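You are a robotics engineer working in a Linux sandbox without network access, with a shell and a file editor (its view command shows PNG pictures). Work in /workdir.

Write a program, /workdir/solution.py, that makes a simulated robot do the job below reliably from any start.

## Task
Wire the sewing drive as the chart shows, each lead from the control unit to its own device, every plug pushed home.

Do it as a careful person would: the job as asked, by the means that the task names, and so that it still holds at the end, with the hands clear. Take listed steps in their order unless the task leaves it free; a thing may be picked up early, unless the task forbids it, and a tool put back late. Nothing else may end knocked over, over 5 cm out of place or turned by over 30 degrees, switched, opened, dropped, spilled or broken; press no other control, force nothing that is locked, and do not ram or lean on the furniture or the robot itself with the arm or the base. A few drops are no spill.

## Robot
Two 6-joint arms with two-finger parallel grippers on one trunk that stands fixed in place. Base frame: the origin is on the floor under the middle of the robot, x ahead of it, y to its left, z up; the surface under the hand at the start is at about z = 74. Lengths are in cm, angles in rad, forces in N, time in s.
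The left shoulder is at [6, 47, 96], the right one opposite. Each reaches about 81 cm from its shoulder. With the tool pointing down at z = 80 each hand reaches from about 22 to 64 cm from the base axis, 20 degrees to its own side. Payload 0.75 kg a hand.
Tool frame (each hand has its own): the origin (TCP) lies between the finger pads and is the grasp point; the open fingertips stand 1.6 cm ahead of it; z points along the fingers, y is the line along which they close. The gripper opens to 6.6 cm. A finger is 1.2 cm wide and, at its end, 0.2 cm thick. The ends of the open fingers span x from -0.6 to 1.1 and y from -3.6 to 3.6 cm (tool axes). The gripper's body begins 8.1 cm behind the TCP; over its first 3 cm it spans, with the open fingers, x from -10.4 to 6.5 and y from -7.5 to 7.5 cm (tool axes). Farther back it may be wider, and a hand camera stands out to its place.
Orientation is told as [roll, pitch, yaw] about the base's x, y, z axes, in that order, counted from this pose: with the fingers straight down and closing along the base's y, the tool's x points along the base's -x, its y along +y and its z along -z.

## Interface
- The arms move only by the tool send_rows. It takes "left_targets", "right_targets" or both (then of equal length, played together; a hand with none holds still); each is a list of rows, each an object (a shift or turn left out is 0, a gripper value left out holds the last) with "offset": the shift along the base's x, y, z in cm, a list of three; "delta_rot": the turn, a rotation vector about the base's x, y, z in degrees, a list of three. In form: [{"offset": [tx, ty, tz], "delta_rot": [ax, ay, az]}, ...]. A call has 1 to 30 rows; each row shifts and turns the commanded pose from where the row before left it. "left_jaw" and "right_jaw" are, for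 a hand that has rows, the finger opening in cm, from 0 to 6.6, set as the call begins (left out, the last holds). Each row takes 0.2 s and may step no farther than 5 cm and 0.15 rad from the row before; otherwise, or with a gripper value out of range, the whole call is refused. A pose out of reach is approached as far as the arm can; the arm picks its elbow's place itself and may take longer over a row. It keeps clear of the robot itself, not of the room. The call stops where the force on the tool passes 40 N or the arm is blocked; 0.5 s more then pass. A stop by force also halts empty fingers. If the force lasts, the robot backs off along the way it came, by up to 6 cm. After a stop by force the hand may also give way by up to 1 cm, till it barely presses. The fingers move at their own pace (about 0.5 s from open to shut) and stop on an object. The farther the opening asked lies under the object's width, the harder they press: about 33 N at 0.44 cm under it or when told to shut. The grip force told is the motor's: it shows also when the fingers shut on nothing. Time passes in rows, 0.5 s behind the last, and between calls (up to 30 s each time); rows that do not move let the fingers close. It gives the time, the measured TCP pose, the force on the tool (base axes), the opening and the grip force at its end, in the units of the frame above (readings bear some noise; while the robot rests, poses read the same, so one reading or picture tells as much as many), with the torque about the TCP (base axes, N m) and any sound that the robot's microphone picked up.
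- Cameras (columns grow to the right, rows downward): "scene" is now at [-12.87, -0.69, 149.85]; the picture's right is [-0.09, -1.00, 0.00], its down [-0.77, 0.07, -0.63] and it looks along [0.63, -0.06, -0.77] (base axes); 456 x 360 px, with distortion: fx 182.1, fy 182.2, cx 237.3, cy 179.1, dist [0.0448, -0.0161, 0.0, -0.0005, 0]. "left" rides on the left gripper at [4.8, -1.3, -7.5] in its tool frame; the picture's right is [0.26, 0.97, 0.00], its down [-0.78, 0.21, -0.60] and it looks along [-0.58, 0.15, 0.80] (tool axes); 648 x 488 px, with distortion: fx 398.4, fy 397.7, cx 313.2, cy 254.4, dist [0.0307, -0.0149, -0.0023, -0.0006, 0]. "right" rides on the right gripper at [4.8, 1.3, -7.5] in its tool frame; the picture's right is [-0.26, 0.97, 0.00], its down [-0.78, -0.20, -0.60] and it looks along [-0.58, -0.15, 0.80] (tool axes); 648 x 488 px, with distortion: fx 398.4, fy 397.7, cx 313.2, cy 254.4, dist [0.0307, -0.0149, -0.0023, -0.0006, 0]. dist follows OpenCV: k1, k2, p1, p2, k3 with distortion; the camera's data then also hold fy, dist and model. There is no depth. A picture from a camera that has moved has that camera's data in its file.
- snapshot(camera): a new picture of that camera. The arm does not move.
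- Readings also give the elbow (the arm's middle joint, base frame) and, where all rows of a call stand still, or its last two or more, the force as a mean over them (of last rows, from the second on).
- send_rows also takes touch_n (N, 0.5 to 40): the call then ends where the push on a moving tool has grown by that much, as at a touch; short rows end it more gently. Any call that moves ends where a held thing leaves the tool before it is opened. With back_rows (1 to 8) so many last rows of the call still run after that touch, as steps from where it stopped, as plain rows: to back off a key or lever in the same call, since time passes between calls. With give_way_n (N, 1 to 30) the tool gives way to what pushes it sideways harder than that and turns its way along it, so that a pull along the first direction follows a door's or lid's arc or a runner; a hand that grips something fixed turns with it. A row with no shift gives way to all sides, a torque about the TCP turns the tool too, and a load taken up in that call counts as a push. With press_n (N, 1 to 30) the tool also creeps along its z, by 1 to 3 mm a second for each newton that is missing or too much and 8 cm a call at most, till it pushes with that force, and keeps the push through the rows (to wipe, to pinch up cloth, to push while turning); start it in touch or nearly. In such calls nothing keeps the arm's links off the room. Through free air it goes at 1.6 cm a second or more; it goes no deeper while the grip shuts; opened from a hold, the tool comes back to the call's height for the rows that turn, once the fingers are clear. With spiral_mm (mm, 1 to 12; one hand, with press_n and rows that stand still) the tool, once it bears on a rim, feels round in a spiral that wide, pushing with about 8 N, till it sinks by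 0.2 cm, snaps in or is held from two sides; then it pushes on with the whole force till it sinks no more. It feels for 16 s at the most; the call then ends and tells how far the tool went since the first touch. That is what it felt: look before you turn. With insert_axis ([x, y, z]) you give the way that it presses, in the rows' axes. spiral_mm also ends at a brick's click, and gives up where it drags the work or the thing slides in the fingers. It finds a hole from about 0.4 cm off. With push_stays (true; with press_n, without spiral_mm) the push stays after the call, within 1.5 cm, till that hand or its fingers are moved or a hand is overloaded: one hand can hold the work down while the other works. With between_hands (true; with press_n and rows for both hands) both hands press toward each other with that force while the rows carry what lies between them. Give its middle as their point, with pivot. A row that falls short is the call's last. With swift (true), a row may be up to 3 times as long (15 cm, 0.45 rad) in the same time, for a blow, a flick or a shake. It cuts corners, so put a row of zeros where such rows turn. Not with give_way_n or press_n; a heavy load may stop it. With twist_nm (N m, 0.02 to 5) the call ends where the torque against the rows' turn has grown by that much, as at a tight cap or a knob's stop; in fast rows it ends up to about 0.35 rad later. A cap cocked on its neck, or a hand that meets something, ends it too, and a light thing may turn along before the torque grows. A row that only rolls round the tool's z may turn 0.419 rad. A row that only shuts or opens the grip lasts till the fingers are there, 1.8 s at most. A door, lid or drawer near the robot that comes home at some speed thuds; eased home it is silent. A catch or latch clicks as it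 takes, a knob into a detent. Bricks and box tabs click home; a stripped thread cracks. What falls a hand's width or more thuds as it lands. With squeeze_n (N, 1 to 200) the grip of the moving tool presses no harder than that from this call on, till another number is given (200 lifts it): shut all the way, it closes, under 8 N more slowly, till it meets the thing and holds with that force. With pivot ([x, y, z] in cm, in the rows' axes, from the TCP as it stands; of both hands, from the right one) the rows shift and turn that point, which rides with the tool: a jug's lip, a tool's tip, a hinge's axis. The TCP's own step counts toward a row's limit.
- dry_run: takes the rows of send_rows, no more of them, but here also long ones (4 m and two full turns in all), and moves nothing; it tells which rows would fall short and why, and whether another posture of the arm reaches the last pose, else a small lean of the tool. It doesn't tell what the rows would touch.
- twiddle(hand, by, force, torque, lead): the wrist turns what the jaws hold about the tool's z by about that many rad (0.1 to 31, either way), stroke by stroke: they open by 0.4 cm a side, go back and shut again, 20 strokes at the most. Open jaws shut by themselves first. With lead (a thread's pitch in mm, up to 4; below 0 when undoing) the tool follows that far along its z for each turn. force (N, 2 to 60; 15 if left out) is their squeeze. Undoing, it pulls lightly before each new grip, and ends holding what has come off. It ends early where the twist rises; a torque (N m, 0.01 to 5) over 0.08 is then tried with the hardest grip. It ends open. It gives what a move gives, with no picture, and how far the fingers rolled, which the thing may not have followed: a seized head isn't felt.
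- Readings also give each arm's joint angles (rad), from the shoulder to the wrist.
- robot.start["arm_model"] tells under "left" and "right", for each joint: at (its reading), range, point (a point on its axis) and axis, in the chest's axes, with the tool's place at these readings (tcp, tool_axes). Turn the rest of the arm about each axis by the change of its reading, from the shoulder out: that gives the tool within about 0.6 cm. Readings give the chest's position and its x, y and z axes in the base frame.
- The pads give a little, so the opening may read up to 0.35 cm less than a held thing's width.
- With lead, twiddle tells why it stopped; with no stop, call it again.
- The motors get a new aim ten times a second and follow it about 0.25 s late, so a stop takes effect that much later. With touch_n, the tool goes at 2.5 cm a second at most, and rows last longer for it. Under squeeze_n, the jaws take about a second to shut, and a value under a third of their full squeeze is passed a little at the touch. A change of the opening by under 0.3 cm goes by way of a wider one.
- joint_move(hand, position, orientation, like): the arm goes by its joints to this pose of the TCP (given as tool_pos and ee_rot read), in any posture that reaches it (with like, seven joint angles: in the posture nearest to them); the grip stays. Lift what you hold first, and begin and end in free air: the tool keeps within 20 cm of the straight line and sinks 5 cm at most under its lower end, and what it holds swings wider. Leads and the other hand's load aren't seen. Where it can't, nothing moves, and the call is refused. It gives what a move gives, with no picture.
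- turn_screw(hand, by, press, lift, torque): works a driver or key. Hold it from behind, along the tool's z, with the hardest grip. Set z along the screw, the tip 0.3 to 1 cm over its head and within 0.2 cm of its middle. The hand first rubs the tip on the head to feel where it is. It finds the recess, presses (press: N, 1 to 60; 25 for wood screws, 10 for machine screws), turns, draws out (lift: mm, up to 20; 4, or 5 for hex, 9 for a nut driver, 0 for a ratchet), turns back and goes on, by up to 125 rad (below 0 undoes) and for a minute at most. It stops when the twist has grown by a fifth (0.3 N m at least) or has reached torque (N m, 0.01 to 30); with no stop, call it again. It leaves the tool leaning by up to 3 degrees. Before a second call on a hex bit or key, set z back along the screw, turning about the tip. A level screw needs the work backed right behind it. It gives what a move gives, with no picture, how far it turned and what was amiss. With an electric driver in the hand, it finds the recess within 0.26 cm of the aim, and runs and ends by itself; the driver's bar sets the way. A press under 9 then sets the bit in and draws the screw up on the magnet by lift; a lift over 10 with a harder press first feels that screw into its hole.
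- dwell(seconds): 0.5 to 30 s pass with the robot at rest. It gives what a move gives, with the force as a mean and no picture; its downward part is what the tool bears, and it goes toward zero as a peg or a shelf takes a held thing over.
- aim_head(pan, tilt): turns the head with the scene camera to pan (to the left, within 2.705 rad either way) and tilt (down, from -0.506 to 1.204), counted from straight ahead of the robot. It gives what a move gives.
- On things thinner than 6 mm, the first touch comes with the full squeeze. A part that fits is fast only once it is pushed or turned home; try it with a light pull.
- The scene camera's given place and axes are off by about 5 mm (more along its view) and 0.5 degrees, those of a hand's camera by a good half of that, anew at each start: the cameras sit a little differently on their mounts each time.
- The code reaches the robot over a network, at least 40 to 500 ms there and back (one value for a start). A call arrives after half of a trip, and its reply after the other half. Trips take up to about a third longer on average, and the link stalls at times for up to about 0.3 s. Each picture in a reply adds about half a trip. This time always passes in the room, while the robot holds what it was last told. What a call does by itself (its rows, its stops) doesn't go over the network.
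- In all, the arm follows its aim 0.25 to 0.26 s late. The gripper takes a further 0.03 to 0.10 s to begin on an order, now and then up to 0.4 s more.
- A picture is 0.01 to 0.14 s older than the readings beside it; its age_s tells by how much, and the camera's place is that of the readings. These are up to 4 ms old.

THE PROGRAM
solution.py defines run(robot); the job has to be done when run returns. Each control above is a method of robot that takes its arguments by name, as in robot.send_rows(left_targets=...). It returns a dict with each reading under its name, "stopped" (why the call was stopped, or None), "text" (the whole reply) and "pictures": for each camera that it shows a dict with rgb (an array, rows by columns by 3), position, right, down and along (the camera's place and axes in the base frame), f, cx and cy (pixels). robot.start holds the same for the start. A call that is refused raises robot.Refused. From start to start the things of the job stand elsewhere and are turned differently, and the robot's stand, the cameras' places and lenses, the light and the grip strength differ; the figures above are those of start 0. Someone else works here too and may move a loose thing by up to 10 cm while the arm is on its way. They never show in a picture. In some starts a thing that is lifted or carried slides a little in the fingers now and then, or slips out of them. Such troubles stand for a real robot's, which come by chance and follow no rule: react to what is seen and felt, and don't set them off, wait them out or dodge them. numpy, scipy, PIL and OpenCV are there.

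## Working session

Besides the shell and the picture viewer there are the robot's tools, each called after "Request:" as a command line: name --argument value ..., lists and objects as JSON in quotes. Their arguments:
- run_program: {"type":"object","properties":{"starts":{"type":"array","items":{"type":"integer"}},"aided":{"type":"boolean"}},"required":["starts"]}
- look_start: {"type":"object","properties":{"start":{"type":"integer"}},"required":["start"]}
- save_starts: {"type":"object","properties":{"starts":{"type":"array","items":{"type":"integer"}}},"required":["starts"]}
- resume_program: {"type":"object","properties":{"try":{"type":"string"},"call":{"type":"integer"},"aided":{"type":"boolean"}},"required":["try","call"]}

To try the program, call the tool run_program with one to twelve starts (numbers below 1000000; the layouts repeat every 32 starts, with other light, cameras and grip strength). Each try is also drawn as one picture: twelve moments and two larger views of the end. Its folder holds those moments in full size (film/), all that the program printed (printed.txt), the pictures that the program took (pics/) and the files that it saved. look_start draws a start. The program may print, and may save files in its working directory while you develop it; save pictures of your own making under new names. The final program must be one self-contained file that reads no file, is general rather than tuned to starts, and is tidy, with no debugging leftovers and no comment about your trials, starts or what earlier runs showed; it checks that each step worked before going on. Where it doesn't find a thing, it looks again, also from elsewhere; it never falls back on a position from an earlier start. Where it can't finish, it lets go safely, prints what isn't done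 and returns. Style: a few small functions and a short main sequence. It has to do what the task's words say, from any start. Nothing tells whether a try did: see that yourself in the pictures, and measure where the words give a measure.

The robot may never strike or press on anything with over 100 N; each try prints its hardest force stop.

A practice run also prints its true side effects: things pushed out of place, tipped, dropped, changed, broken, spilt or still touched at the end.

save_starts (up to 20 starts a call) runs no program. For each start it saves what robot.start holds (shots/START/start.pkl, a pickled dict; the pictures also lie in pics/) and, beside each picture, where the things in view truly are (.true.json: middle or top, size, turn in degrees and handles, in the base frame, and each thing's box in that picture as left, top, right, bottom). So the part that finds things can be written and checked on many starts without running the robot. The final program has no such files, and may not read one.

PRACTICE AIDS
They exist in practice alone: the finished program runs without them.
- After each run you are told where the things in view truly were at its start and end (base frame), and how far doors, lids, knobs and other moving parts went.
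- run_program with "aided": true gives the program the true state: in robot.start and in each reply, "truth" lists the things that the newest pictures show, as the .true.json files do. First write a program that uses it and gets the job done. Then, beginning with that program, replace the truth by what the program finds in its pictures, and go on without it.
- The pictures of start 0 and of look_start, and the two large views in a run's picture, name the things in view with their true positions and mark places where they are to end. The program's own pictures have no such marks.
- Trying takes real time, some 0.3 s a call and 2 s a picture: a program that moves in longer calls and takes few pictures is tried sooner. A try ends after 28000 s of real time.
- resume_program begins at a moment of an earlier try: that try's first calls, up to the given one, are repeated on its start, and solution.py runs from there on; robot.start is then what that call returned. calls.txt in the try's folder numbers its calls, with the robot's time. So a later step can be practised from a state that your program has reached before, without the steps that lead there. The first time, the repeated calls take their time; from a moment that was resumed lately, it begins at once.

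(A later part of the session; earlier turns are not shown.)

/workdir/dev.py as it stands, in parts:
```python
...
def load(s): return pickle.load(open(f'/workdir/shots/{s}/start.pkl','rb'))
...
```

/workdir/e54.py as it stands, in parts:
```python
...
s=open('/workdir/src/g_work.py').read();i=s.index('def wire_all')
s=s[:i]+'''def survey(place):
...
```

```bash
cd /workdir; cat src/d_arm.py; cat mont.py; cat stub.py; cat devrun.py | head -150
```

```text
# ---------------------------------------------------------------- arms

ALONG_FOREARM = np.array([[0, 0, -1], [0, 1, 0], [1, 0, 0]], float)   # wrist axes in the tool frame
# Expected errors: the six joints' zeros, the arm's base on the bench, the camera on the hand.
ERROR_SIZES = np.array([0.03, 0.01, 0.01, 0.06, 0.04, 0.06] + [3, 8, 0.4, 0.008, 0.008, 0.03]
                       + [0.25, 0.25, 0.45, 0.005, 0.005, 0.005])
JOINT_RANGES = np.array([[-3.0, 0.1, 0.55, -2.9, 0.2, -3.04], [3.0, 2.0, 2.7, 2.9, 2.18, 3.04]])
# How far each joint's command has to swing before a joint that turns back moves again.
DEAD_BANDS = np.array([0.005, 0.029, 0.013, 0.005, 0.009, 0.005])
JOINT_STIFFNESS = np.array([7000, 17500, 17500, 3500, 5500, 2000])   # N cm / rad
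BENCH_GUESS = np.array([50.0, -2.0, 74.0])   # in the robot's frame; only aims the first look
PLATFORM_X, PLATFORM_Z = 17.5, 87.0   # the hand has to stay ahead of or above the robot's own platform
OPEN = 6.6
SHORTFALLS = ("out of reach", "commanded pose is now the measured")


def camera_of(picture):
    axes = np.array([picture["right"], picture["down"], picture["along"]], float).T
    return pose(picture["position"], Rotation.from_matrix(axes).as_matrix())


class Arm:
    """One arm, calibrated against the bench from its own pictures as it works.

    Its joints are: waist, rise of the upper arm, bend of the elbow and the wrist's roll, bend and twist.
    """

    def __init__(self, robot, name):
        self.robot, self.name, self.side = robot, name, 1 if name == "left" else -1
        model = robot.start["arm_model"][name]
        shoulder, elbow, wrist = np.array(model["point"])[[1, 3, 5]]
        self.shoulder = shoulder + robot.start["chest position"]
        links = np.diff([shoulder, elbow, wrist, model["tcp"]], axis=0)
        self.upper, self.fore, self.hand = np.linalg.norm(links, axis=1)
        self.popped = False   # whether a plug was heard to come out of its socket
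        self.read(robot.start)
        self.command = self.forward(self.q)
        self.plain_mount = inverse(self.command) @ camera_of(robot.start["pictures"][name])
        self.bench_guess = BENCH_GUESS.copy()
        self.errors, self.spread = np.zeros(18), np.diag(ERROR_SIZES ** 2)
        self.sightings = []
        self.wanted, self.way, self.lead = self.q, np.zeros(6), np.zeros(6)
        self.misses = 0   # how many moves in a row have ended far from their goals
        self.wood = None

    def forward(self, q, with_axes=False):
        """The tool's pose in the robot's frame as the robot itself reckons it."""
        waist = turn(q[0] * Z)
        elbow = self.shoulder + self.upper * (waist @ turn(-q[1] * Y))[:, 0]
        forearm = waist @ turn((q[2] - q[1]) * Y)
        wrist = elbow + self.fore * forearm[:, 0]
        rolled = forearm @ turn(q[3] * X)
        hand = rolled @ turn(q[4] * Y) @ turn(q[5] * X)
        T = pose(wrist + self.hand * hand[:, 0], hand @ ALONG_FOREARM.T)
        if not with_axes:
            return T
        return (T, np.array([self.shoulder, self.shoulder, elbow, wrist, wrist, wrist]),
                np.array([Z, -waist[:, 1], waist[:, 1], forearm[:, 0], rolled[:, 1], hand[:, 0]]))

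    def backward(self, T):
        """The joints for a pose in the robot's frame, or for a stack of poses."""
        x, y, z = np.moveaxis(T[..., :3, 3] - self.hand * T[..., :3, 2] - self.shoulder, -1, 0)
        cosine = (x * x + y * y + z * z - self.upper ** 2 - self.fore ** 2) / (2 * self.upper * self.fore)
        waist, bend = np.arctan2(y, x), np.arccos(np.clip(cosine, -1, 1))
        rise = np.arctan2(self.fore * np.sin(bend), self.upper + self.fore * np.cos(bend))
        rise = rise + np.arctan2(z, np.hypot(x, y))
        along = np.stack([np.cos(waist), np.sin(waist), np.tan(rise - bend)], -1) * np.cos(rise - bend)[..., None]
        across = np.stack([-np.sin(waist), np.cos(waist), 0 * waist], -1)
        W = np.stack([along, across, np.cross(along, across)], -2) @ T[..., :3, :3] @ ALONG_FOREARM
        return np.stack([waist, rise, bend, np.arctan2(W[..., 1, 0], -W[..., 2, 0]),
                         np.arccos(np.clip(W[..., 0, 0], -1, 1)), np.arctan2(W[..., 0, 1], W[..., 0, 2])], -1)

    def base(self):
        """The robot's frame in the bench frame, as this arm's pictures have it."""
        return nudged(pose(self.shoulder - self.bench_guess), self.errors[6:12]) @ pose(-self.shoulder)

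    def mount(self):
        return self.plain_mount @ nudged(np.eye(4), self.errors[12:])

    def tool(self, q=None):
        return self.base() @ self.forward((self.q if q is None else q) + self.errors[:6])

    def joints_for(self, T):
        q = self.backward(inverse(self.base()) @ T) - self.errors[:6]
        q[..., 5] = wrap(q[..., 5])
        return q

    def room(self, T):
        """How far, in rad, the joints stay from their limits at this pose; nearness to the platform counts alike."""
        q = self.joints_for(T)
        free = np.minimum(q - JOINT_RANGES[0], JOINT_RANGES[1] - q)
        free[..., 3] = free[..., 3] * np.sin(q[..., 4]) - 0.1   # a nearly straight wrist rolls far for a small turn
        x, _, z = np.moveaxis((inverse(self.base()) @ T)[..., :3, :] @ HAND_CORNERS.T, -2, 0)
        return np.minimum(free.min(-1), 0.15 * np.maximum(x - PLATFORM_X, z - PLATFORM_Z).min(-1))

    def camera_model(self, q):
        """The camera's pose at these joints, and how each of the errors moves it."""
        base = self.base()
        T, points, axes = self.forward(q + self.errors[:6], True)
        camera = base @ T @ self.mount()
        points, axes = apply(base, points), axes @ base[:3, :3].T
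        J = np.zeros((6, 18))
        J[:, :6] = np.c_[np.cross(axes, camera[:3, 3] - points), axes].T
        J[:, 6:12] = np.eye(6)
        J[:3, 9:12] = np.cross(np.eye(3), camera[:3, 3] - points[0]).T
        J[:3, 12:15] = J[3:, 15:] = camera[:3, :3]
        return camera, J

    def calibrate(self):
        """Fits the errors to all sightings of the bench; those near the present posture count most."""
        for round_ in range(4):
            A, b = np.diag(ERROR_SIZES ** -2.0), -self.errors / ERROR_SIZES ** 2
            for q, seen, information in self.sightings:
                camera, J = self.camera_model(q)
                far = min(np.linalg.norm((q - self.q) * [2, 2, 1, 0.5, 0.5, 0.5]), 1.5)
                noise = np.diag([0.015 + 0.04 * far] * 3 + [0.001 + 0.001 * far] * 3) ** 2
                W, miss = np.linalg.solve(np.eye(6) + information @ noise, information), gap(seen, camera)
                if round_ > 1:
                    W = W / (1 + miss @ W @ miss / 12)
                A, b = A + J.T @ W @ J, b + J.T @ W @ miss
            self.errors = self.errors + np.linalg.solve(A, b)
        self.spread = np.linalg.inv(A)

    def read(self, reply):
        axes = Rotation.from_euler("xyz", reply[self.name + "_ee_rot"]).as_matrix() @ DOWN
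        self.q = self.backward(pose(reply[self.name + "_tool_pos"], axes))
        self.opening = reply[self.name + "_width"]
        self.force = np.array(reply[self.name + "_wrist_force"], float)
        self.reply, self.popped = reply, self.popped or "pop" in reply.get("text", "")

    def holds(self):
        return self.opening > 0.2 and self.reply[self.name + "_grip_force"] > 5

    def look(self):
        """Takes a picture; what it shows of the bench improves the calibration."""
        picture = self.robot.snapshot(camera=self.name)["pictures"][self.name]
        self.q = self.backward(camera_of(picture) @ inverse(self.plain_mount))
        camera, J = self.camera_model(self.q)
        view = View(picture, camera, self.mount(), self.opening, 4 if len(self.sightings) > 4 else 10)
        sighting = locate_camera(DRIVE_EDGES, view, J @ self.spread @ J.T)
        if sighting:
            self.sightings.append((self.q, *sighting))
            self.calibrate()
            view.camera = self.camera_model(self.q)[0]
        note(setattr(view, 'located', sighting is not None)) if False else setattr(view, 'located', sighting is not None)
        wood = wood_colour(view)
        self.wood = self.wood if wood is None else wood
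        view.shares = None if self.wood is None else colour_shares(view.rgb, self.wood)
        return view

    def send(self, commands, opening=None):
        """Plays these commanded poses as rows; returns why the robot stopped short, if it did."""
        rows, jaw = [], {} if opening is None else {self.name + "_jaw": float(opening)}
        elbow_step = 0.03 if self.holds() else 0.06
        for T in commands:
            step, bend = gap(T, self.command), abs(self.backward(T)[2] - self.backward(self.command)[2])
            parts = int(max(np.linalg.norm(step[:3]) / 4.9, np.linalg.norm(step[3:]) / 0.145, bend / elbow_step)) + 1
            step = step / parts
            rows += [{"offset": step[:3].tolist(), "delta_rot": np.degrees(step[3:]).tolist()}] * parts
            self.command = T
        for first in range(0, len(rows), 30):
            try:
                self.read(self.robot.send_rows(**{self.name + "_targets": rows[first:first + 30]}, **jaw))
                stopped = self.reply["stopped"] or next((s for s in SHORTFALLS if s in self.reply["text"]), None)
            except self.robot.Refused as refusal:
                stopped = str(refusal)
            if stopped:
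                self.command = self.forward(self.q)
                return stopped
        return None

    def grip(self, opening):
        self.send([self.command] * 3, opening)

    def take_up_friction(self, change):
        """Lets the command lead the joints that this change moves by their friction; tells which those are."""
        moving = np.abs(change) > 0.002
        way = np.where(moving, np.sign(change), self.way)
        self.lead, self.way = self.lead + (way - self.way) * DEAD_BANDS / 2, way
        return moving

    def follow(self, path, learning=1.0, opening=None):
        """Moves the tool through these poses, and learns from what it lags at the end."""
        commands, q = [], self.q if learning == 1 else self.wanted
        for T in path:
            self.wanted = self.joints_for(T)
            q = np.where(self.take_up_friction(self.wanted - q), self.wanted, q)
            aim = self.wanted + self.lead
            aim[4] = min(aim[4], JOINT_RANGES[1, 4] + 0.005)
            commands.append(self.forward(aim))
        stopped = self.send(commands, opening)
        self.misses = self.misses + 1 if not stopped and apart(self.tool(), path[-1]) > 3.5 else 0
        if stopped or self.misses:
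            self.way, self.lead = np.zeros(6), np.zeros(6)
            if self.misses > 1 and np.linalg.norm(self.force) < 25:   # the robot's command is not the one kept here
                self.command = self.forward(self.q)
            raise Trouble(f"the {self.name} arm fell short: {stopped or 'something holds it back'}")
        self.lead = self.lead + learning * np.clip(wrap(self.wanted - self.q), -0.03, 0.03)

    def go(self, goal, stride=1.5):
        self.follow(line(self.tool(), goal, stride))

    def ease(self, goal, count=26):
        """Moves along a line, starting and stopping softly, so that a hanging lead does not swing.

        The fingers dip on the way as far as the wrist needs to stay bent.
        """
        start, shares = self.tool(), (1 - np.cos(np.linspace(0, np.pi, count + 1)[1:])) / 2
        dips = np.arange(4) * 0.15
        paths = np.array([[righted(nudged(start, s * gap(goal, start)), dip * np.sin(np.pi * s)) for s in shares]
                          for dip in dips])
        self.follow(paths[np.argmax(np.minimum(self.room(paths).min(1), 0.12) - 0.1 * dips)])

    def glide(self, start, goal, stride):
        """Moves along a line in short steps, making up for the error after each."""
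        for T in line(start, goal, stride):
            self.follow([T], learning=0.45)

    def swing(self, start, goal, stride):
        """Poses from start to goal with the joints turning evenly and the height changing evenly."""
        first, last = self.joints_for(start), self.joints_for(goal)
        count = int(max(np.linalg.norm(goal[:3, 3] - start[:3, 3]), 25 * np.abs(last - first).max()) / stride) + 1
        shares = np.arange(1, count + 1) / count
        poses = [self.tool(first + s * (last - first)) for s in shares]
        return [shifted(T, (s * goal[2, 3] + (1 - s) * start[2, 3] - T[2, 3]) * Z) for s, T in zip(shares, poses)]

    def push(self, goal, force):
        """Aims at goal and bears on along the bench's x with about this force, allowing for each joint's give."""
        q = self.joints_for(goal)
        self.take_up_friction(self.joints_for(shifted(goal, 0.3 * np.sign(force) * X)) - q)
        T, points, axes = self.forward(q, True)
        torques = np.cross(axes, apply(T, (0, 0, 1.3)) - points) @ self.base()[0, :3] * force
        return self.send([self.forward(q + self.lead + torques / JOINT_STIFFNESS)])

    def relax(self):
        self.lead, self.way = self.lead - self.way * DEAD_BANDS / 2, np.zeros(6)
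        self.send([self.forward(self.q + self.lead)])


"""mont.py run:n run:n ... -> v/a.png"""
from shots import *
ims=[]
for a in sys.argv[2:]:
    run,n=a.split(':');s=pickle.load(open(folder(run)+'shots/%04d.pkl'%int(n),'rb'))
    im=cv2.imdecode(s['pic']['rgb'],1)[::-1,::-1,::-1].copy();cv2.putText(im,a,(5,25),0,0.8,(255,255,255),2);ims.append(im)
c=int(sys.argv[1])
while len(ims)%c: ims.append(ims[0]*0)
im=np.vstack([np.hstack(ims[i:i+c]) for i in range(0,len(ims),c)])
k=min(1,1500/im.shape[1]);cv2.imwrite('v/a.png',cv2.resize(im,None,fx=k,fy=k,interpolation=cv2.INTER_AREA))
import os
os.environ['OPENBLAS_NUM_THREADS']='1'
import sys; sys.path.insert(0,'/workdir')
from devrun import run
"""dev wrapper: logging, shots, checkpoints"""
from devtools import *
import devtools,os,traceback,gzip
ORIG={0:(48,-7),1:(48,3),2:(53,3),4:(53,8)}
def make(robot,n=0):
    L=load_lib();robot=Spy(robot,n);t0=time.time();st={'o':None,'arm':None}
    L.note=lambda *a: log(robot.n,*[('%.2f'%x if isinstance(x,(float,np.floating)) else x) for x in a])
    L.brief=lambda T:'(%.1f %.1f %.1f yaw %d)'%(*T[:3,3],np.degrees(np.arctan2(T[1,0],T[0,0])))
    def origin():
        for t in robot.truth or []:
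            if t['name']=='wiring chart': st['o']=(np.array(t['centre']),np.radians(t['yaw']+90))
        if st['o'] is None: return None
        c,y=st['o'];return L.pose(c*[1,1,0]+74*L.Z,L.turn(y*L.Z))@L.pose((-17.4,4.5,0))
    def truth_gap(p):
        B=origin()
        if B is None: return ''
        tip={'yellow':3,'green':3,'white':.95,'red':.9,'blue':1.3}[p.colour]
        c=[L.inverse(B)@L.pose(t['centre'],L.turn(np.radians(t['yaw']+90)*L.Z)@L.turn(np.radians(t['tilt']-90)*L.Y))@L.pose(((1-tip)/2,0,0)) for t in robot.truth if t['name']==p.colour+' plug']
        if not c: return 'no truth'
        T=min(c,key=lambda T:L.apart(T,p.pose));D=L.inverse(T)@p.pose
        return 'vs truth %s pitch %.1f yaw %.1f'%(D[:3,3],-np.degrees(D[2,0]),np.degrees(D[1,0]))
    L.truth_gap=truth_gap
    def peek(tag,e):
        r=robot.snapshot(camera='scene');B=origin();os.makedirs('peeks',exist_ok=True)
        cv2.imwrite('peeks/%04d_%s.png'%(robot.n,tag),r['pictures']['scene']['rgb'][...,::-1])
        if B is None: return tag
        out=[]
        for t in robot.truth or []:
            if t['name'].endswith('plug'):
                c=L.apply(L.inverse(B),t['centre'])
                if e is None or t['name'][:-5]==e.colour or (c[2]>1.6 and not (abs(c[2]-3.2)<.3 and c[0]>-2.7)): out.append('%s(%.1f %.1f %.1f y%d t%d)'%(t['name'][0],*c,L.wrap(np.radians(t['yaw']+90))*57.3,t['tilt']))
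        return 'PEEK %s %s %s'%(tag,e and e.arm.force.round(),' '.join(out))
    L.peek=peek
    look=L.Arm.look;os.makedirs('shots',exist_ok=True)
    def look2(a,*k,**kw):
        c0=a.camera_model(a.q)[0];v=look(a,*k,**kw);origin()
        log(robot.n,'   look',a.name,v.located,L.brief(a.tool()),'jump',(L.gap(v.camera,c0)*[1,1,1,57,57,57]),'rt %d'%(time.time()-t0))
        pickle.dump(dict(n=robot.n,name=a.name,pic={**robot.pic,'rgb':cv2.imencode('.png',robot.pic['rgb'])[1]},camera=v.camera,mount=a.mount(),tool=a.tool(),opening=a.opening,truth=robot.truth,q=a.q,wood=a.wood,bench=origin()),open('shots/%04d.pkl'%robot.n,'wb'))
        return v
    L.Arm.look=look2
    choose=L.Workplace.choose_job
    def choose2(p):
        pickle.dump(p,gzip.open('ck_%d.pkl'%robot.n,'wb',1));log(robot.n,'CHECKPOINT cpu %d'%time.process_time())
        j=choose(p);log(robot.n,'   plugs',[(q.colour[0],L.brief(q.pose),round(float(q.score),2)) for q in p.table.plugs]);return j
    L.Workplace.choose_job=choose2
    flags=open('/workdir/flags.txt').read().split() if os.path.exists('/workdir/flags.txt') else []
    if 'noclear' in flags: L.Planner.clearing_job=lambda s,l:None
    if 'side' in flags:
        wh=L.way_to_hoist
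        L.way_to_hoist=lambda arm,shape,hold,edge,start,landing: wh(arm,shape,hold,(not edge) if not shape.round else edge,start,landing)
    if 'flat' in flags:
        def choose3(p):
            if not any(p.leads[c].empty_sockets() for c in ('red','blue')) or robot.n>520: return L.NO_JOB
            for c in ('yellow','green','white'): p.leads[c].setbacks=60
            return choose2(p)
        L.Workplace.choose_job=choose3
    return L,robot
def run(robot):
    L,robot=make(robot)
    try: L.run(robot)
    except Exception: log(traceback.format_exc());raise
def resume(robot,run_,n):
    L,robot=make(robot,n)
    p=pickle.load(gzip.open('/workdir/runs/%s/ck_%d.pkl'%(run_,n),'rb'))
    for a in p.arms: a.robot=robot
    return L,robot,p
```

```bash
cd /workdir; python - <<'E'
import glob,json,numpy as np
fs=sorted(glob.glob('runs/039_start28/pics/*.json'),key=lambda f:int(f.split('/')[-1].split('_')[0]))
print(len(fs))
print('; '.join('%s %s'%(f.split('/')[-1][:-5].replace('_left','L').replace('_right','R'),','.join('%d'%v for v in json.load(open(f))['position'])) for f in fs))
E
```

```text
211
000L 29,7,105; 000_scene -57,154,222; 000R 29,-23,112; 004L 21,11,97; 006L 20,4,100; 009L 33,8,89; 011L 33,4,94; 014L 37,23,91; 016L 32,34,98; 020R 21,-15,96; 022R 19,-16,100; 025R 32,-21,88; 027R 33,-17,94; 030R 36,-37,90; 032R 32,-48,97; 035R 35,-39,102; 037R 35,-22,103; 040R 35,-8,103; 045L 36,9,103; 047L 36,23,105; 050L 48,15,85; 077R 32,-1,99; 081L 32,15,100; 086R 32,4,84; 103R 38,-25,88; 106R 41,-25,85; 126R 45,-25,90; 129R 36,-7,100; 131R 41,-19,82; 142R 35,-5,85; 145R 38,-5,83; 167R 40,-5,87; 170R 37,-35,101; 172R 35,-5,99; 174R 49,-35,86; 194R 35,-6,100; 196R 39,-31,100; 200L 30,-1,83; 216L 35,27,86; 220L 38,26,83; 246L 43,25,87; 248L 35,6,101; 250L 36,10,104; 254R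 35,-8,102; 257L 36,23,103; 259L 36,40,104; 262R 35,-22,102; 264R 36,-39,103; 268L 32,1,95; 270L 40,7,96; 272L 40,6,83; 282L 34,1,86; 285L 38,2,86; 310L 43,2,86; 321L 39,2,86; 327L 30,-1,100; 329L 41,1,81; 334L 33,2,101; 336L 41,1,82; 341L 34,2,100; 343L 41,1,83; 346L 35,2,100; 349L 43,29,87; 355L 43,29,84; 384L 41,26,101; 386L 36,23,104; 388L 36,40,104; 390L 36,9,104; 394R 35,-8,102; 396R 35,-22,103; 398R 35,-39,103; 400R 43,-11,94; 402R 29,-3,95; 404R 31,-11,85; 420R 38,-14,87; 424R 42,-13,85; 442R 45,-13,90; 445R 34,-45,100; 447R 40,-43,84; 456R 37,-49,85; 459R 39,-49,83; 477R 42,-51,87; 479R 33,-20,100; 483L 33,5,100; 486R 32,-33,82; 507L 33,5,100; 510R 31,-11,99; 512R 32,-5,100; 516L 32,21,100; 520R 38,1,79; 525R 31,0,99; 527R 31,-29,101; 530L 31,12,100; 534R 27,-27,81; 548R 28,-29,100; 550R 35,-22,103; 552R 35,-39,103; 554R 35,-8,102; 557L 36,9,103; 560L 36,23,105; 562L 36,40,104; 565R 31,-14,95; 567R 43,-28,95; 569R 43,-15,95; 571R 29,-3,95; 573R 50,-33,85; 587R 40,-28,100; 590R 35,-22,103; 592R 35,-40,103; 594R 35,-8,102; 597L 36,9,103; 599L 36,23,104; 601L 35,40,104; 604R 43,-12,94; 606R 29,-3,95; 609L 38,8,83; 627L 32,6,102; 629L 32,17,101; 632L 42,13,83; 650L 31,9,102; 652L 36,10,104; 654L 36,23,105; 657R 35,-8,102; 660L 35,40,103; 663R 35,-22,102; 665R 35,-40,103; 669L 31,13,95; 671L 33,1,96; 673L 44,15,96; 675L 39,6,95; 678R 43,-12,94; 683L 42,15,83; 700L 34,2,100; 702L 34,36,102; 704L 35,27,101; 706L 40,16,82; 723R 34,-5,99; 725R 36,-8,103; 729L 37,9,102; 732R 35,-22,102; 735L 36,23,102; 738R 35,-39,102; 741L 35,40,102; 744R 30,-3,94; 747L 32,1,93; 750R 44,-12,94; 755L 40,6,93; 757L 33,13,96; 759L 29,2,82; 777L 36,3,101; 779L 33,36,102; 782L 40,35,83; 802L 36,5,102; 804L 35,17,102; 806L 33,5,83; 827L 36,5,102; 829L 35,27,102; 831L 34,6,83; 851L 36,5,102; 853L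 39,29,102; 856R 30,-27,100; 858R 31,0,83; 873R 34,-8,84; 876R 36,-8,82; 907R 40,-8,86; 909R 32,-27,100; 911R 32,-23,84; 918R 34,-32,84; 921R 37,-32,81; 948R 41,-31,85; 951L 40,11,99; 953L 36,9,104; 955L 34,6,83; 972L 41,13,102; 974L 36,9,104; 976L 35,9,83; 991L 35,2,86; 999L 36,7,101; 1001L 32,29,102; 1003L 37,20,100; 1005L 31,24,83; 1020L 35,2,87; 1023L 37,1,83; 1055L 41,2,87; 1057L 38,19,103; 1059L 36,25,85; 1066L 37,27,87; 1069L 39,27,84; 1099L 44,26,89; 1102L 31,2,102; 1104L 31,-1,84; 1120L 36,15,87; 1123L 40,15,83; 1143L 42,14,88; 1146R 30,-3,99; 1148R 35,-8,84; 1160R 32,-3,100; 1162R 31,0,81; 1173R 31,-1,100; 1175R 32,1,83; 1182R 36,0,85; 1185R 38,-1,83; 1205R 40,-1,86; 1207R 33,-42,94; 1209R 39,-34,94; 1211R 48,-24,95; 1213R 44,-11,96; 1215R 39,-3,95; 1218L 33,-1,92; 1220L 45,13,95; 1222L 48,27,98
```

View /workdir/runs/039_start28/film.png

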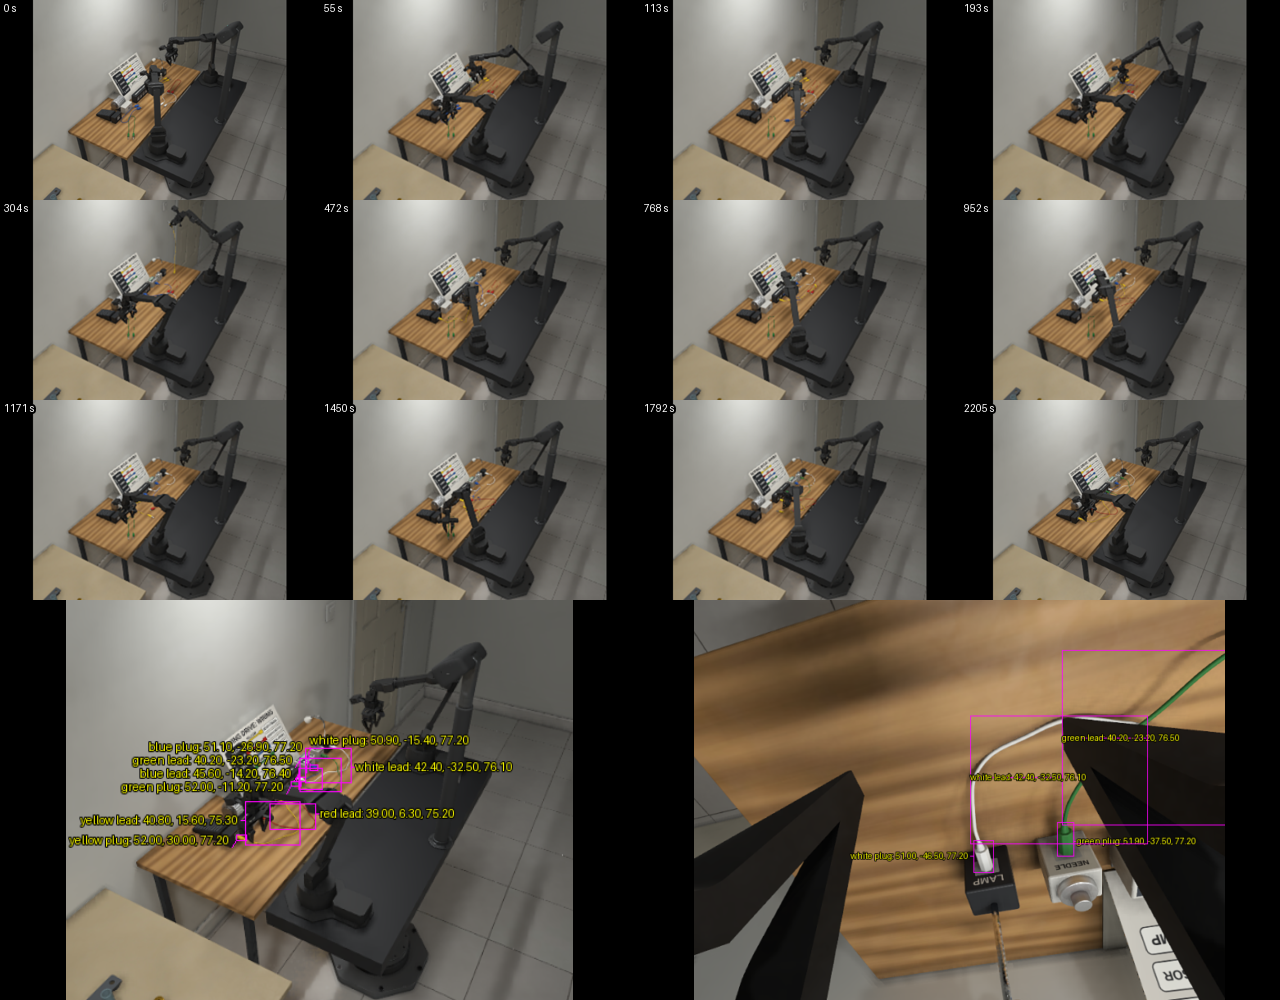

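```bash
cd /workdir; cat > some.py <<'E'
"""some.py run cols n n n -> v/a.png"""
import sys,glob,cv2,numpy as np
ims=[]
for n in sys.argv[3:]:
    f=glob.glob('runs/%s/pics/%03d_*.png'%(sys.argv[1],int(n)))[0]
    im=cv2.imread(f)[::-1,::-1].copy();cv2.putText(im,f.split('/')[-1],(5,25),0,0.8,(255,255,255),2);ims.append(im)
c=int(sys.argv[2])
while len(ims)%c: ims.append(ims[0]*0)
im=np.vstack([np.hstack(ims[i:i+c]) for i in range(0,len(ims),c)])
k=min(1,1800/im.shape[1]);cv2.imwrite('v/a.png',cv2.resize(im,None,fx=k,fy=k,interpolation=cv2.INTER_AREA))
E
python some.py 039_start28 4 609 627 632 650 683 700 706 723 759 777 782 802 806 827 831 851
python - <<'E'
import glob
calls=[l.split() for l in open('/workdir/runs/039_start28/calls.txt')]
pics=sorted([f.split('/')[-1][:-4] for f in glob.glob('/workdir/runs/039_start28/pics/*.png')],key=lambda s:int(s.split('_')[0]))[3:]
snaps=[c for c in calls if c[3]=='snapshot'];print(len(snaps),len(pics))
m={c[0]:p for c,p in zip(snaps,pics)}
t=0;out=''
for c in calls:
    if 560<int(c[0])<960:
        out+=('\n[%s %s] '%(c[0],m[c[0]]) if c[0] in m else '%.1f '%(float(c[1])-t))
    t=float(c[1])
print('\n'.join(l for l in out.split('\n') if len(l.split())>6))
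E
```

```text
208 208
1.7 1.6 1.6 3.8 1.1 5.8 1.1 1.4 1.7 6.6 2.7 
[577 632_left] 1.0 0.9 0.8 0.9 1.4 3.6 1.6 2.1 1.4 3.5 0.9 5.7 1.4 1.4 1.7 5.3 
[626 683_left] 1.0 0.8 0.9 0.9 1.4 1.7 1.9 1.4 3.5 0.8 5.7 1.3 1.8 1.7 4.3 
[648 706_left] 1.0 0.9 0.8 0.8 1.5 1.6 2.3 1.6 2.8 0.8 4.7 1.4 1.5 1.6 6.3 6.0 
[699 759_left] 1.5 0.9 1.0 0.8 1.5 3.3 1.6 2.5 2.2 4.9 0.8 6.9 3.0 1.5 1.4 1.6 4.5 
[721 782_left] 1.2 0.8 0.9 0.8 1.5 1.6 2.9 2.6 6.7 0.8 5.9 6.6 1.5 6.7 3.6 1.5 1.4 1.6 3.7 
[745 806_left] 1.5 0.9 0.8 0.9 1.4 1.7 2.0 1.7 3.4 6.7 1.2 6.7 1.8 6.7 3.2 1.3 1.4 1.7 3.4 
[769 831_left] 1.3 0.9 0.8 0.9 1.5 1.8 1.8 1.7 3.2 6.7 3.6 6.7 6.7 2.8 1.3 1.2 1.8 3.6 
[795 858_right] 1.3 0.8 0.9 0.8 1.5 1.6 2.1 1.6 3.3 6.7 1.2 6.7 2.7 5.6 
[813 876_right] 1.3 0.9 0.8 0.8 0.9 0.8 0.9 0.8 0.9 0.8 0.9 0.9 0.8 0.9 0.8 0.9 0.8 0.9 1.0 0.8 0.9 0.8 0.9 0.8 0.9 0.8 0.9 1.4 1.7 
[847 911_right] 1.3 0.8 0.8 0.9 1.4 5.3 
[857 921_right] 1.0 0.8 0.9 0.8 1.0 0.9 0.9 1.0 0.8 0.9 0.8 0.9 0.8 0.9 0.8 0.8 0.9 0.8 0.8 0.9 0.8 0.9 0.9 0.8 1.4 1.7 
[891 955_left] 1.5 0.9 0.8 0.8 1.5 1.7 1.8 1.6 3.7 1.1 5.9 1.4 1.4 1.7 4.2 
[911 976_left] 1.3 0.9 0.9 0.8 1.4 1.7 1.8 1.7 3.6 6.7 2.0 6.7 1.9 3.8 
[926 991_left] 1.1 6.9 2.6 1.5 1.4 1.7 4.9 
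[940 1005_left] 1.4 0.8 0.9 0.9 1.4 1.6 2.7 1.7 4.8 5.8 6.7 1.7 3.2 
```

View /workdir/v/a.png

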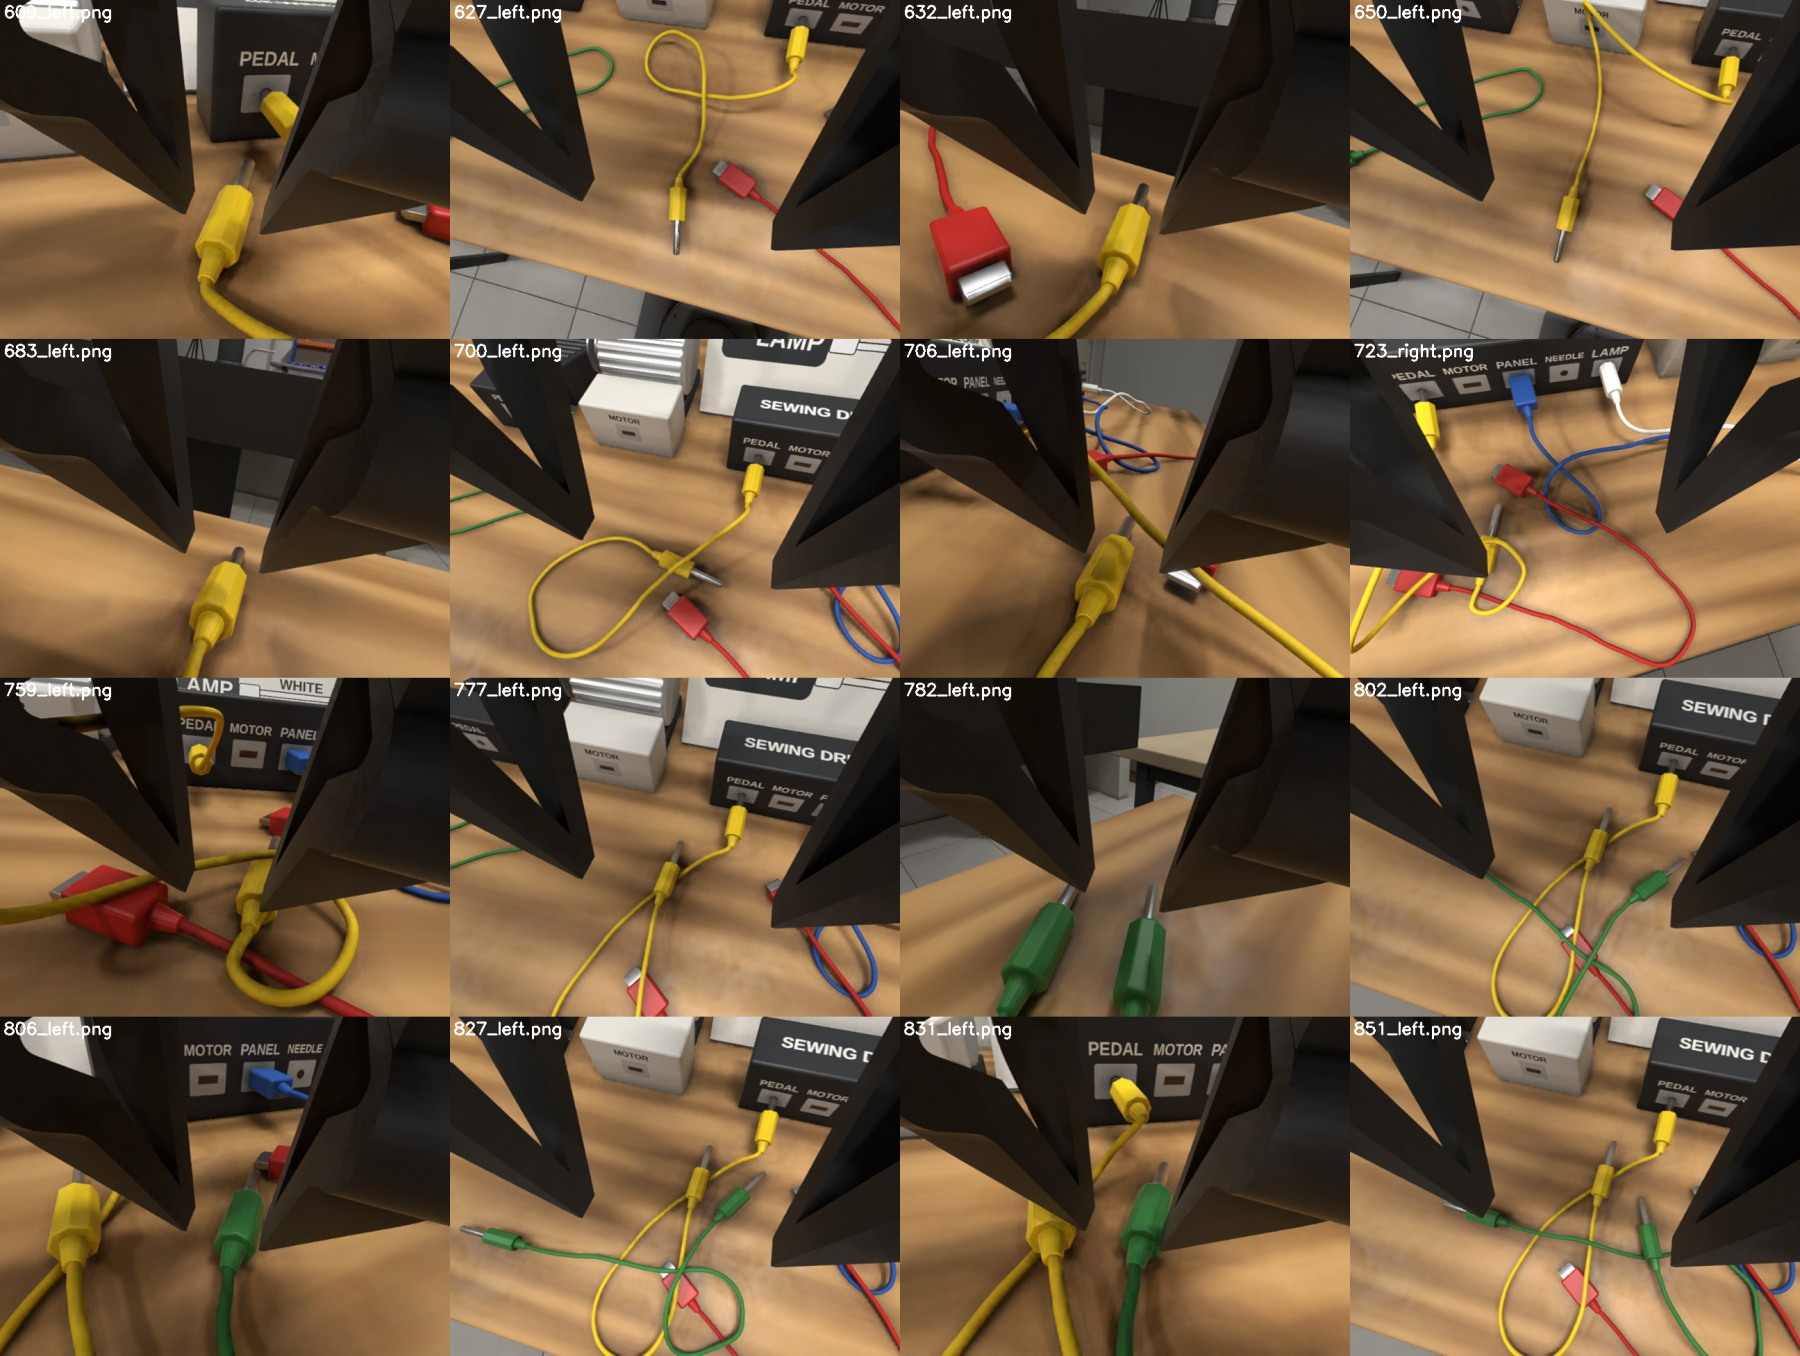

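```bash
cd /workdir; python some.py 039_start28 4 246 272 282 285 310 321 327 329 334 336 341 343 346 349 355 384; cat src/f_plan.py | sed -n 215,470p
```

```text
        harms = {other: self.harm(lead, other) for other in self.waiting() if other is not lead and other.setbacks < 2}
        for other in sorted(harms, key=harms.get, reverse=True):
            best = Job(22 + 2 * harms[other])
            self.loops = {a: 3 if a is lead else 1 for a in self.waiting() if a is not other}
            for plug in self.table.loose(other) if harms[other] > 1.5 else ():
                best = self.staging_job(self.grasps(plug), best)
            self.loops = {}
            if best.grasp:
                return best
        return None

    def job_for(self, lead):
        """Straight into a socket, or else by way of the other hand or of a better spot."""
        best, choices = NO_JOB, [self.grasps(plug) for plug in self.table.loose(lead)]
        for grasps in choices:
            best = self.direct_job(grasps, lead.empty_sockets(), not lead.home, best)
        for grasps in choices:
            best = self.staging_job(grasps, self.relay_job(grasps, best) if lead.home or lead is self.in_hand else best)
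        return best

    def grasps_in_socket(self, plug):
        self.known = {}
        return [g for g in self.grasps(plug) if g.plain and not g.lean and self.fits(g)]

    def job_for_ajar(self, plug, y):
        job = self.direct_job(self.grasps_in_socket(plug), [y], False, NO_JOB)
        return job._replace(cost=job.cost + 2 * self.leads[plug.colour].setbacks)

    def job_afresh(self, lead, y):
        """Pulls a lead's plug out of socket y, to hoist the lead by it."""
        grasps = self.grasps_in_socket(Plug(lead.colour, home_pose(y), 1.0))
        return self.staging_job(grasps, self.direct_job(grasps, lead.sockets, True, NO_JOB))

    def delays(self):
        """The leads that may be taken next, each with the cost of doing so."""
        if self.begun():
            return dict.fromkeys(self.begun(), 0)
        leads = self.waiting()
        harm = {pair: self.harm(*pair) for pair in permutations(leads, 2)}
        orders = {order: sum(harm[pair] for pair in combinations(order, 2)) for order in permutations(leads)}
        least = {lead: min(cost for order, cost in orders.items() if order[0] is lead) for lead in leads}
        return {lead: least[lead] + 8 * (lead is not self.in_hand) + lead.setbacks for lead in leads}

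    def grasps(self, plug):
        grasps = [g for arm in self.arms for g in ways_to_grasp(arm, plug, self.table, self.failed)]
        return sorted(grasps, key=lambda g: g.cost)

    def other(self, arm):
        return self.arms[arm is self.arms[0]]

    def fits(self, grasp):
        tool = upright(grasp.plug.pose) @ leaning(grasp.lean) @ grasp.hold
        return clearance(tool, grasp.opening, self.leads) > (0.35 if grasp.plain else 0.2)

    def socket_cost(self, arm, lead, y, along, slant):
        """The cost of seating a plug with this grasp; it is higher where a slightly different hold would not do."""
        def way(ahead, steeper, margin):
            hold = pinch(along + ahead, slant - steeper, False, lead.shape.half_height)
            return way_into(arm, lead, y, hold, self.leads, margin)

        key = (arm, y, along, slant)
            planned = way(0, 0, 0.15)
            self.known[key] = planned[0] + 1.5 * (not (way(0.35, 0.05, 0) and way(0, -0.07, 0))) if planned else np.inf

    def entry_cost(self, arm, lead, sockets, slant, hoist):
        """The least cost of seating a plug that is grasped at this slant in one of these sockets."""
        cost = min(self.socket_cost(arm, lead, y, a, slant) + ALONGS[a] for y, a in product(sockets, (-0.1, -0.55)))
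        if hoist and cost < HOPELESS:
            return min(self.socket_cost(arm, lead, y, -0.55, slant) + self.landing_on_the_way(arm, lead, y)[0]
                       for y in sockets)
        return cost

    def onward_cost(self, lead, spots, sockets, hoist):
        """The cost of taking a plug from each of these spots, where it may lie askew, to one of these sockets."""
        spots = np.array([spots @ pose(axes=turn(askew * Z)) for askew in (0, 0.5, -0.5)])
        costs = np.full(spots.shape[:-2], HOPELESS)
        for arm, pitch in product(self.arms, PITCHES[2:]):
            entry = self.entry_cost(arm, lead, sockets, pitch, hoist)
            if entry < HOPELESS:
                room = arm.room(spots @ pinch(-0.1, pitch, False, lead.shape.half_height))
                taking = 4 * ramp(room, 0.35, 0.05) + 1.5 * abs(pitch - 0.4) + HOPELESS * (room < 0.05)
                costs = np.minimum(costs, entry + taking)
        return np.average(costs, axis=0, weights=(3, 1, 1))

    def crowd_cost(self, spots, shape, but, scatter):
        """What lies under and next to a plug that comes down at each of these spots, give or take the scatter."""
        crowd = np.maximum(*self.table.crowd(but))
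        crowd = cv2.GaussianBlur(crowd, (0, 0), sigmaX=1.6 * scatter / CELL, sigmaY=scatter / CELL)
        under = covered(crowd, spots, (-2.2, 2 + shape.tip), (0.2, 1), 0.4)
        beside = covered(crowd, spots, (-1.8, 1.8), (1, 2.6), 0.4)
        buried = sum(weight * burial(lead, spots) for lead, weight in self.loops.items())
        return (under + beside) * (1.5 if shape.round else 2.0) + buried

    def best_landing(self, arm, lead, spots, costs, edgewise):
        """The cheapest of these landings that the arm can serve, with its cost; those already used cost more."""
        shape, best = lead.shape, (np.inf, None)
        costs = costs + self.crowd_cost(spots, shape, lead, 1.6) + 0.2 * np.maximum(np.abs(spots[:, 0, 3] + 14) - 3, 0)
        costs += sum(3 * ramp(np.linalg.norm(spots[:, :3, 3] - old[:3, 3], axis=1), 10, 4) for old in lead.landings)
        hold = pinch(-0.1, 0.4, False, shape.half_height)
        for cost, spot in zip(np.sort(costs), spots[np.argsort(costs)]):
            if cost < best[0]:
                room = arm.room(way_to_hoist(arm, shape, hold, edgewise, spot[:3, 3], spot)).min()
                if room > 0.05 and cost + 3 * ramp(room, 0.25, 0.05) < best[0]:
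                    best = (cost + 3 * ramp(room, 0.25, 0.05), spot)
        return best

    def landing_on_the_way(self, arm, lead, y):
        """The cost and the landing for a lead on the way to socket y; best on the side of its other socket."""
        if (arm, y) not in self.known:
            (spots, costs), other = landings_around(-9, y, lead.shape, 7.5), sum(lead.sockets) - y
            costs += np.minimum(self.onward_cost(lead, spots, [other], False), DETOUR + (2 if lead.shape.round else 6))
            costs += 3 * ((spots[:, 1, 3] - y) * (other - y) < 0)
            self.known[arm, y] = self.best_landing(arm, lead, spots, costs, False)
        return self.known[arm, y]

    def landing_behind(self, grasp, spot):
        """The cost and the landing for a lead whose held plug is put down at this spot; best with a straight cable."""
        lead = self.leads[grasp.plug.colour]
        spots, costs = landings_around(*spot[:2, 3], lead.shape, 10)
        bend = ramp(spots[:, :3, 0] @ spot[:3, 0], -1, 1) ** 2 * (2 if lead.shape.round else 8)
        return self.best_landing(grasp.arm, lead, spots, 2 * costs + bend, grasp.edgewise)

    def direct_job(self, grasps, sockets, hoist, best):
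        for g, y in product(grasps, sockets):
            lead, landing = self.leads[g.plug.colour], None
            if g.cost < best.cost and g.plain:
                cost = g.cost + self.socket_cost(g.arm, lead, y, g.along, g.slant)
                if hoist and cost < best.cost:
                    extra, landing = self.landing_on_the_way(g.arm, lead, y)
                    cost += extra
                if cost < best.cost and self.fits(g):
                    best = Job(cost, g, y, landing=landing)
        return best

    def spots_for(self, plug, ys, hoist):
        """Level poses on the table, and what each costs as a stop on this plug's way to a socket."""
        lead = self.leads[plug.colour]
        spots = np.array([pose((x, y, lead.shape.half_height), turn(yaw * Z))
                          for x, y, yaw in product(np.arange(-18, -8, 1.5), ys, np.arange(12) * np.pi / 6)])
        cost = self.onward_cost(lead, spots, lead.empty_sockets(), not lead.home)
        cost += self.crowd_cost(spots, lead.shape, lead if hoist else plug, 0.4)
        cost += 4 * ramp(spots[:, 0, 3] - 8 * spots[:, 0, 0] - TABLE_EDGE_X, 7, 2)   # its cable may swing it outward
        if abs(roll_of(plug.pose, lead.shape)) > np.pi / 4:
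            cost += self.giving_cost(lead, spots)
        if not hoist:
            cost += self.slack_cost(plug, spots)
        return spots, cost + 0.03 * np.linalg.norm(spots[:, :3, 3] - plug.pose[:3, 3], axis=1)

    def giving_cost(self, lead, spots):
        """How awkward each of these spots is for the hand that is to pass an edgewise plug on."""
        givers = [self.other(arm) for arm, y in product(self.arms, lead.empty_sockets()) if self.taking(arm, lead, y)]
        holds = [pinch(GIVING, pitch, pitch > 0, 1) for pitch in (-0.35, 0.35, 0.6)]
        room = np.max([arm.room(spots @ hold) for arm, hold in product(givers or self.arms, holds)], 0)
        return 8 * ramp(room, 0.35, 0.05)

    def slack_cost(self, plug, spots):
        """For a cable that is nearly taut, or that has to bend back, with its plug at each of these spots."""
        lead = self.leads[plug.colour]
        ends = [p.pose for p in self.table.loose(lead) if p is not plug]
        ends += [shifted(home_pose(y), -5 * X) for y in lead.home] + [plug.pose @ pose(-15 * X)]
        cable = spots[:, :3, 3] - ends[0][:3, 3]
        slack = CABLE_LENGTH - np.linalg.norm(cable, axis=1)
        taut = np.maximum(5 - slack, 0) + len(lead.home) * 0.06 * np.maximum(18 - slack, 0) ** 2
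        return taut + 1.5 * (1 - (spots[:, :3, 0] * unit(cable)).sum(1))

    def twist_cost(self, grasp, spots):
        """For the turns that a begun lead is twisted by at each of these spots, and after going on from there."""
        lead = self.leads[grasp.plug.colour]
        if not lead.home:
            return 0
        (first,), (y,) = lead.home, lead.empty_sockets()
        arm = min(self.arms, key=lambda arm: min(self.socket_cost(arm, lead, y, -0.55, pitch) for pitch in PITCHES[2:]))
        before, there = [winding(grasp.arm, T, grasp.backward, first) for T in (grasp.plug.pose, spots)]
        onward = winding(arm, home_pose(y), False, first) - winding(arm, spots, False, first)
        return 2.5 * (np.abs(there - before) + np.abs(there - before + onward))

    def best_spot(self, grasp, spots, costs, limit):
        """The cheapest spot under the limit at which a plug can be let go, with its cost."""
        tools = way_down(spots, grasp)
        costs = costs + self.twist_cost(grasp, spots) + 2 * HOPELESS * ramp(grasp.arm.room(tools), 0.15, 0.0)
        for k in np.argsort(costs)[:80]:
            if costs[k] < limit and clearance(tools[k], 3, self.leads) > 0.35:
                return costs[k], spots[k]
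        return np.inf, None

    def taking(self, arm, lead, y):
        """The slants, with their costs, at which an arm can take a plug from the other hand to socket y."""
        costs = {slant: self.socket_cost(arm, lead, y, TAKING, slant) for slant in PITCHES[3:]}
        return {slant: cost for slant, cost in costs.items() if cost < HOPELESS}

    def best_meeting(self, given, taken):
        """The cost and the plug's pose for handing it from the one grasp to the other."""
        giver, taker, lead = given.arm, taken.arm, self.leads[given.plug.colour]
        ways = product((-19, -15), range(-15, 16, 5), np.arange(-1.2, 1.3, 0.4), (0.5, 0.8, 1.05))
        meetings = np.array([pose((x, giver.base()[1, 3] + y, 11), turn(yaw * Z) @ turn(-taker.side * lean * X))
                             for x, y, yaw, lean in ways])
        tools = [(giver, giving_pose(meetings, taker, true_hold(given.hold, given.plug.pose))),
                 (taker, meetings @ taken.hold)]
        room = np.min([arm.room(drawn_back(T, back)) for (arm, T), back in product(tools, (0, 9))], 0)
        costs = 4 * ramp(room, 0.5, 0.1) + HOPELESS * (room < 0.1) + 0.5 * np.abs(heading(meetings))
        for y in lead.home:
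            costs += np.maximum(np.linalg.norm(meetings[:, :3, 3] - (-4, y, SOCKET_Z), axis=1) - 25, 0)
        for k in np.argsort(costs)[:20]:
            if min(clearance(T[k], 3, self.leads) for _, T in tools) > 1.9:
                return costs[k], meetings[k]
        return np.inf, None

    def relay_job(self, grasps, best):
        """A job that hands a plug which lies on its narrow side to the other arm, and has that plug it in."""
        for g in [g for g in grasps if g.edgewise and g.along == GIVING and g.slant < -0.1]:
            taker, lead = self.other(g.arm), self.leads[g.plug.colour]
            ways = [(g.cost + DETOUR + cost + 8 * ramp(slant - g.slant, 1.0, 0.5), y, slant)
                    for y in lead.empty_sockets()
                    for slant, cost in self.taking(taker, lead, y).items() if slant - g.slant > 0.55]
            if ways and min(ways)[0] < best.cost and self.fits(g):
                cost, y, slant = min(ways)
                taken = Grasp(0, taker, g.plug._replace(pose=upright(g.plug.pose)), TAKING, slant, False,
                              pinch(TAKING, slant, False, lead.shape.half_height + 0.15), 0, False,
                              2 * (lead.shape.half_width + FINGER_GAP), True, False)
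                extra, meeting = self.best_meeting(g, taken)
                if cost + extra < best.cost:
                    best = Job(cost + extra, g, y, relay=Relay(taken, meeting))
        return best

    def staging_job(self, grasps, best):
        """A job that takes a plug to where the other arm or another grasp can go on with it."""
        postures = {}
        for g in grasps:
            posture = g.arm, g.slant, g.backward, g.lean
            if g.cost + DETOUR < best.cost and posture not in postures and self.fits(g):
                postures[posture] = g
        if postures:
            plug, lead = grasps[0].plug, self.leads[grasps[0].plug.colour]
            spots, costs = self.spots_for(plug, self.arms[0].base()[1, 3] + np.arange(-24, 25, 2), not lead.home)
        for g in postures.values():
            # A hoist folds the cable under a backward grasp, and twists it if the plug ends up facing the landing.
            harm = 4 * g.backward + ramp(spots[:, 1, 0] * g.arm.side, 0.3, 0.9)
            harm *= 0 if lead.home else 1 if lead.shape.round else 2.5
            cost, spot = self.best_spot(g, spots, g.cost + costs + harm + DETOUR + 2 * lead.setbacks, best.cost)
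            extra, landing = (0, None) if lead.home or spot is None else self.landing_behind(g, spot)
            if cost + extra / 2 < best.cost:
                best = Job(cost + extra / 2, g, spot=spot, landing=landing)
        return best

    def refuge(self, grasp, held):
        """A spot near a held plug at which it can be let go."""
        ys = np.clip(held[1, 3], -38, 38) + np.arange(-10, 11, 2)
        spots, costs = self.spots_for(grasp.plug._replace(pose=held), ys, False)
        spot = self.best_spot(grasp, spots, costs, np.inf)[1]
        return spots[costs.argmin()] if spot is None else spot
```

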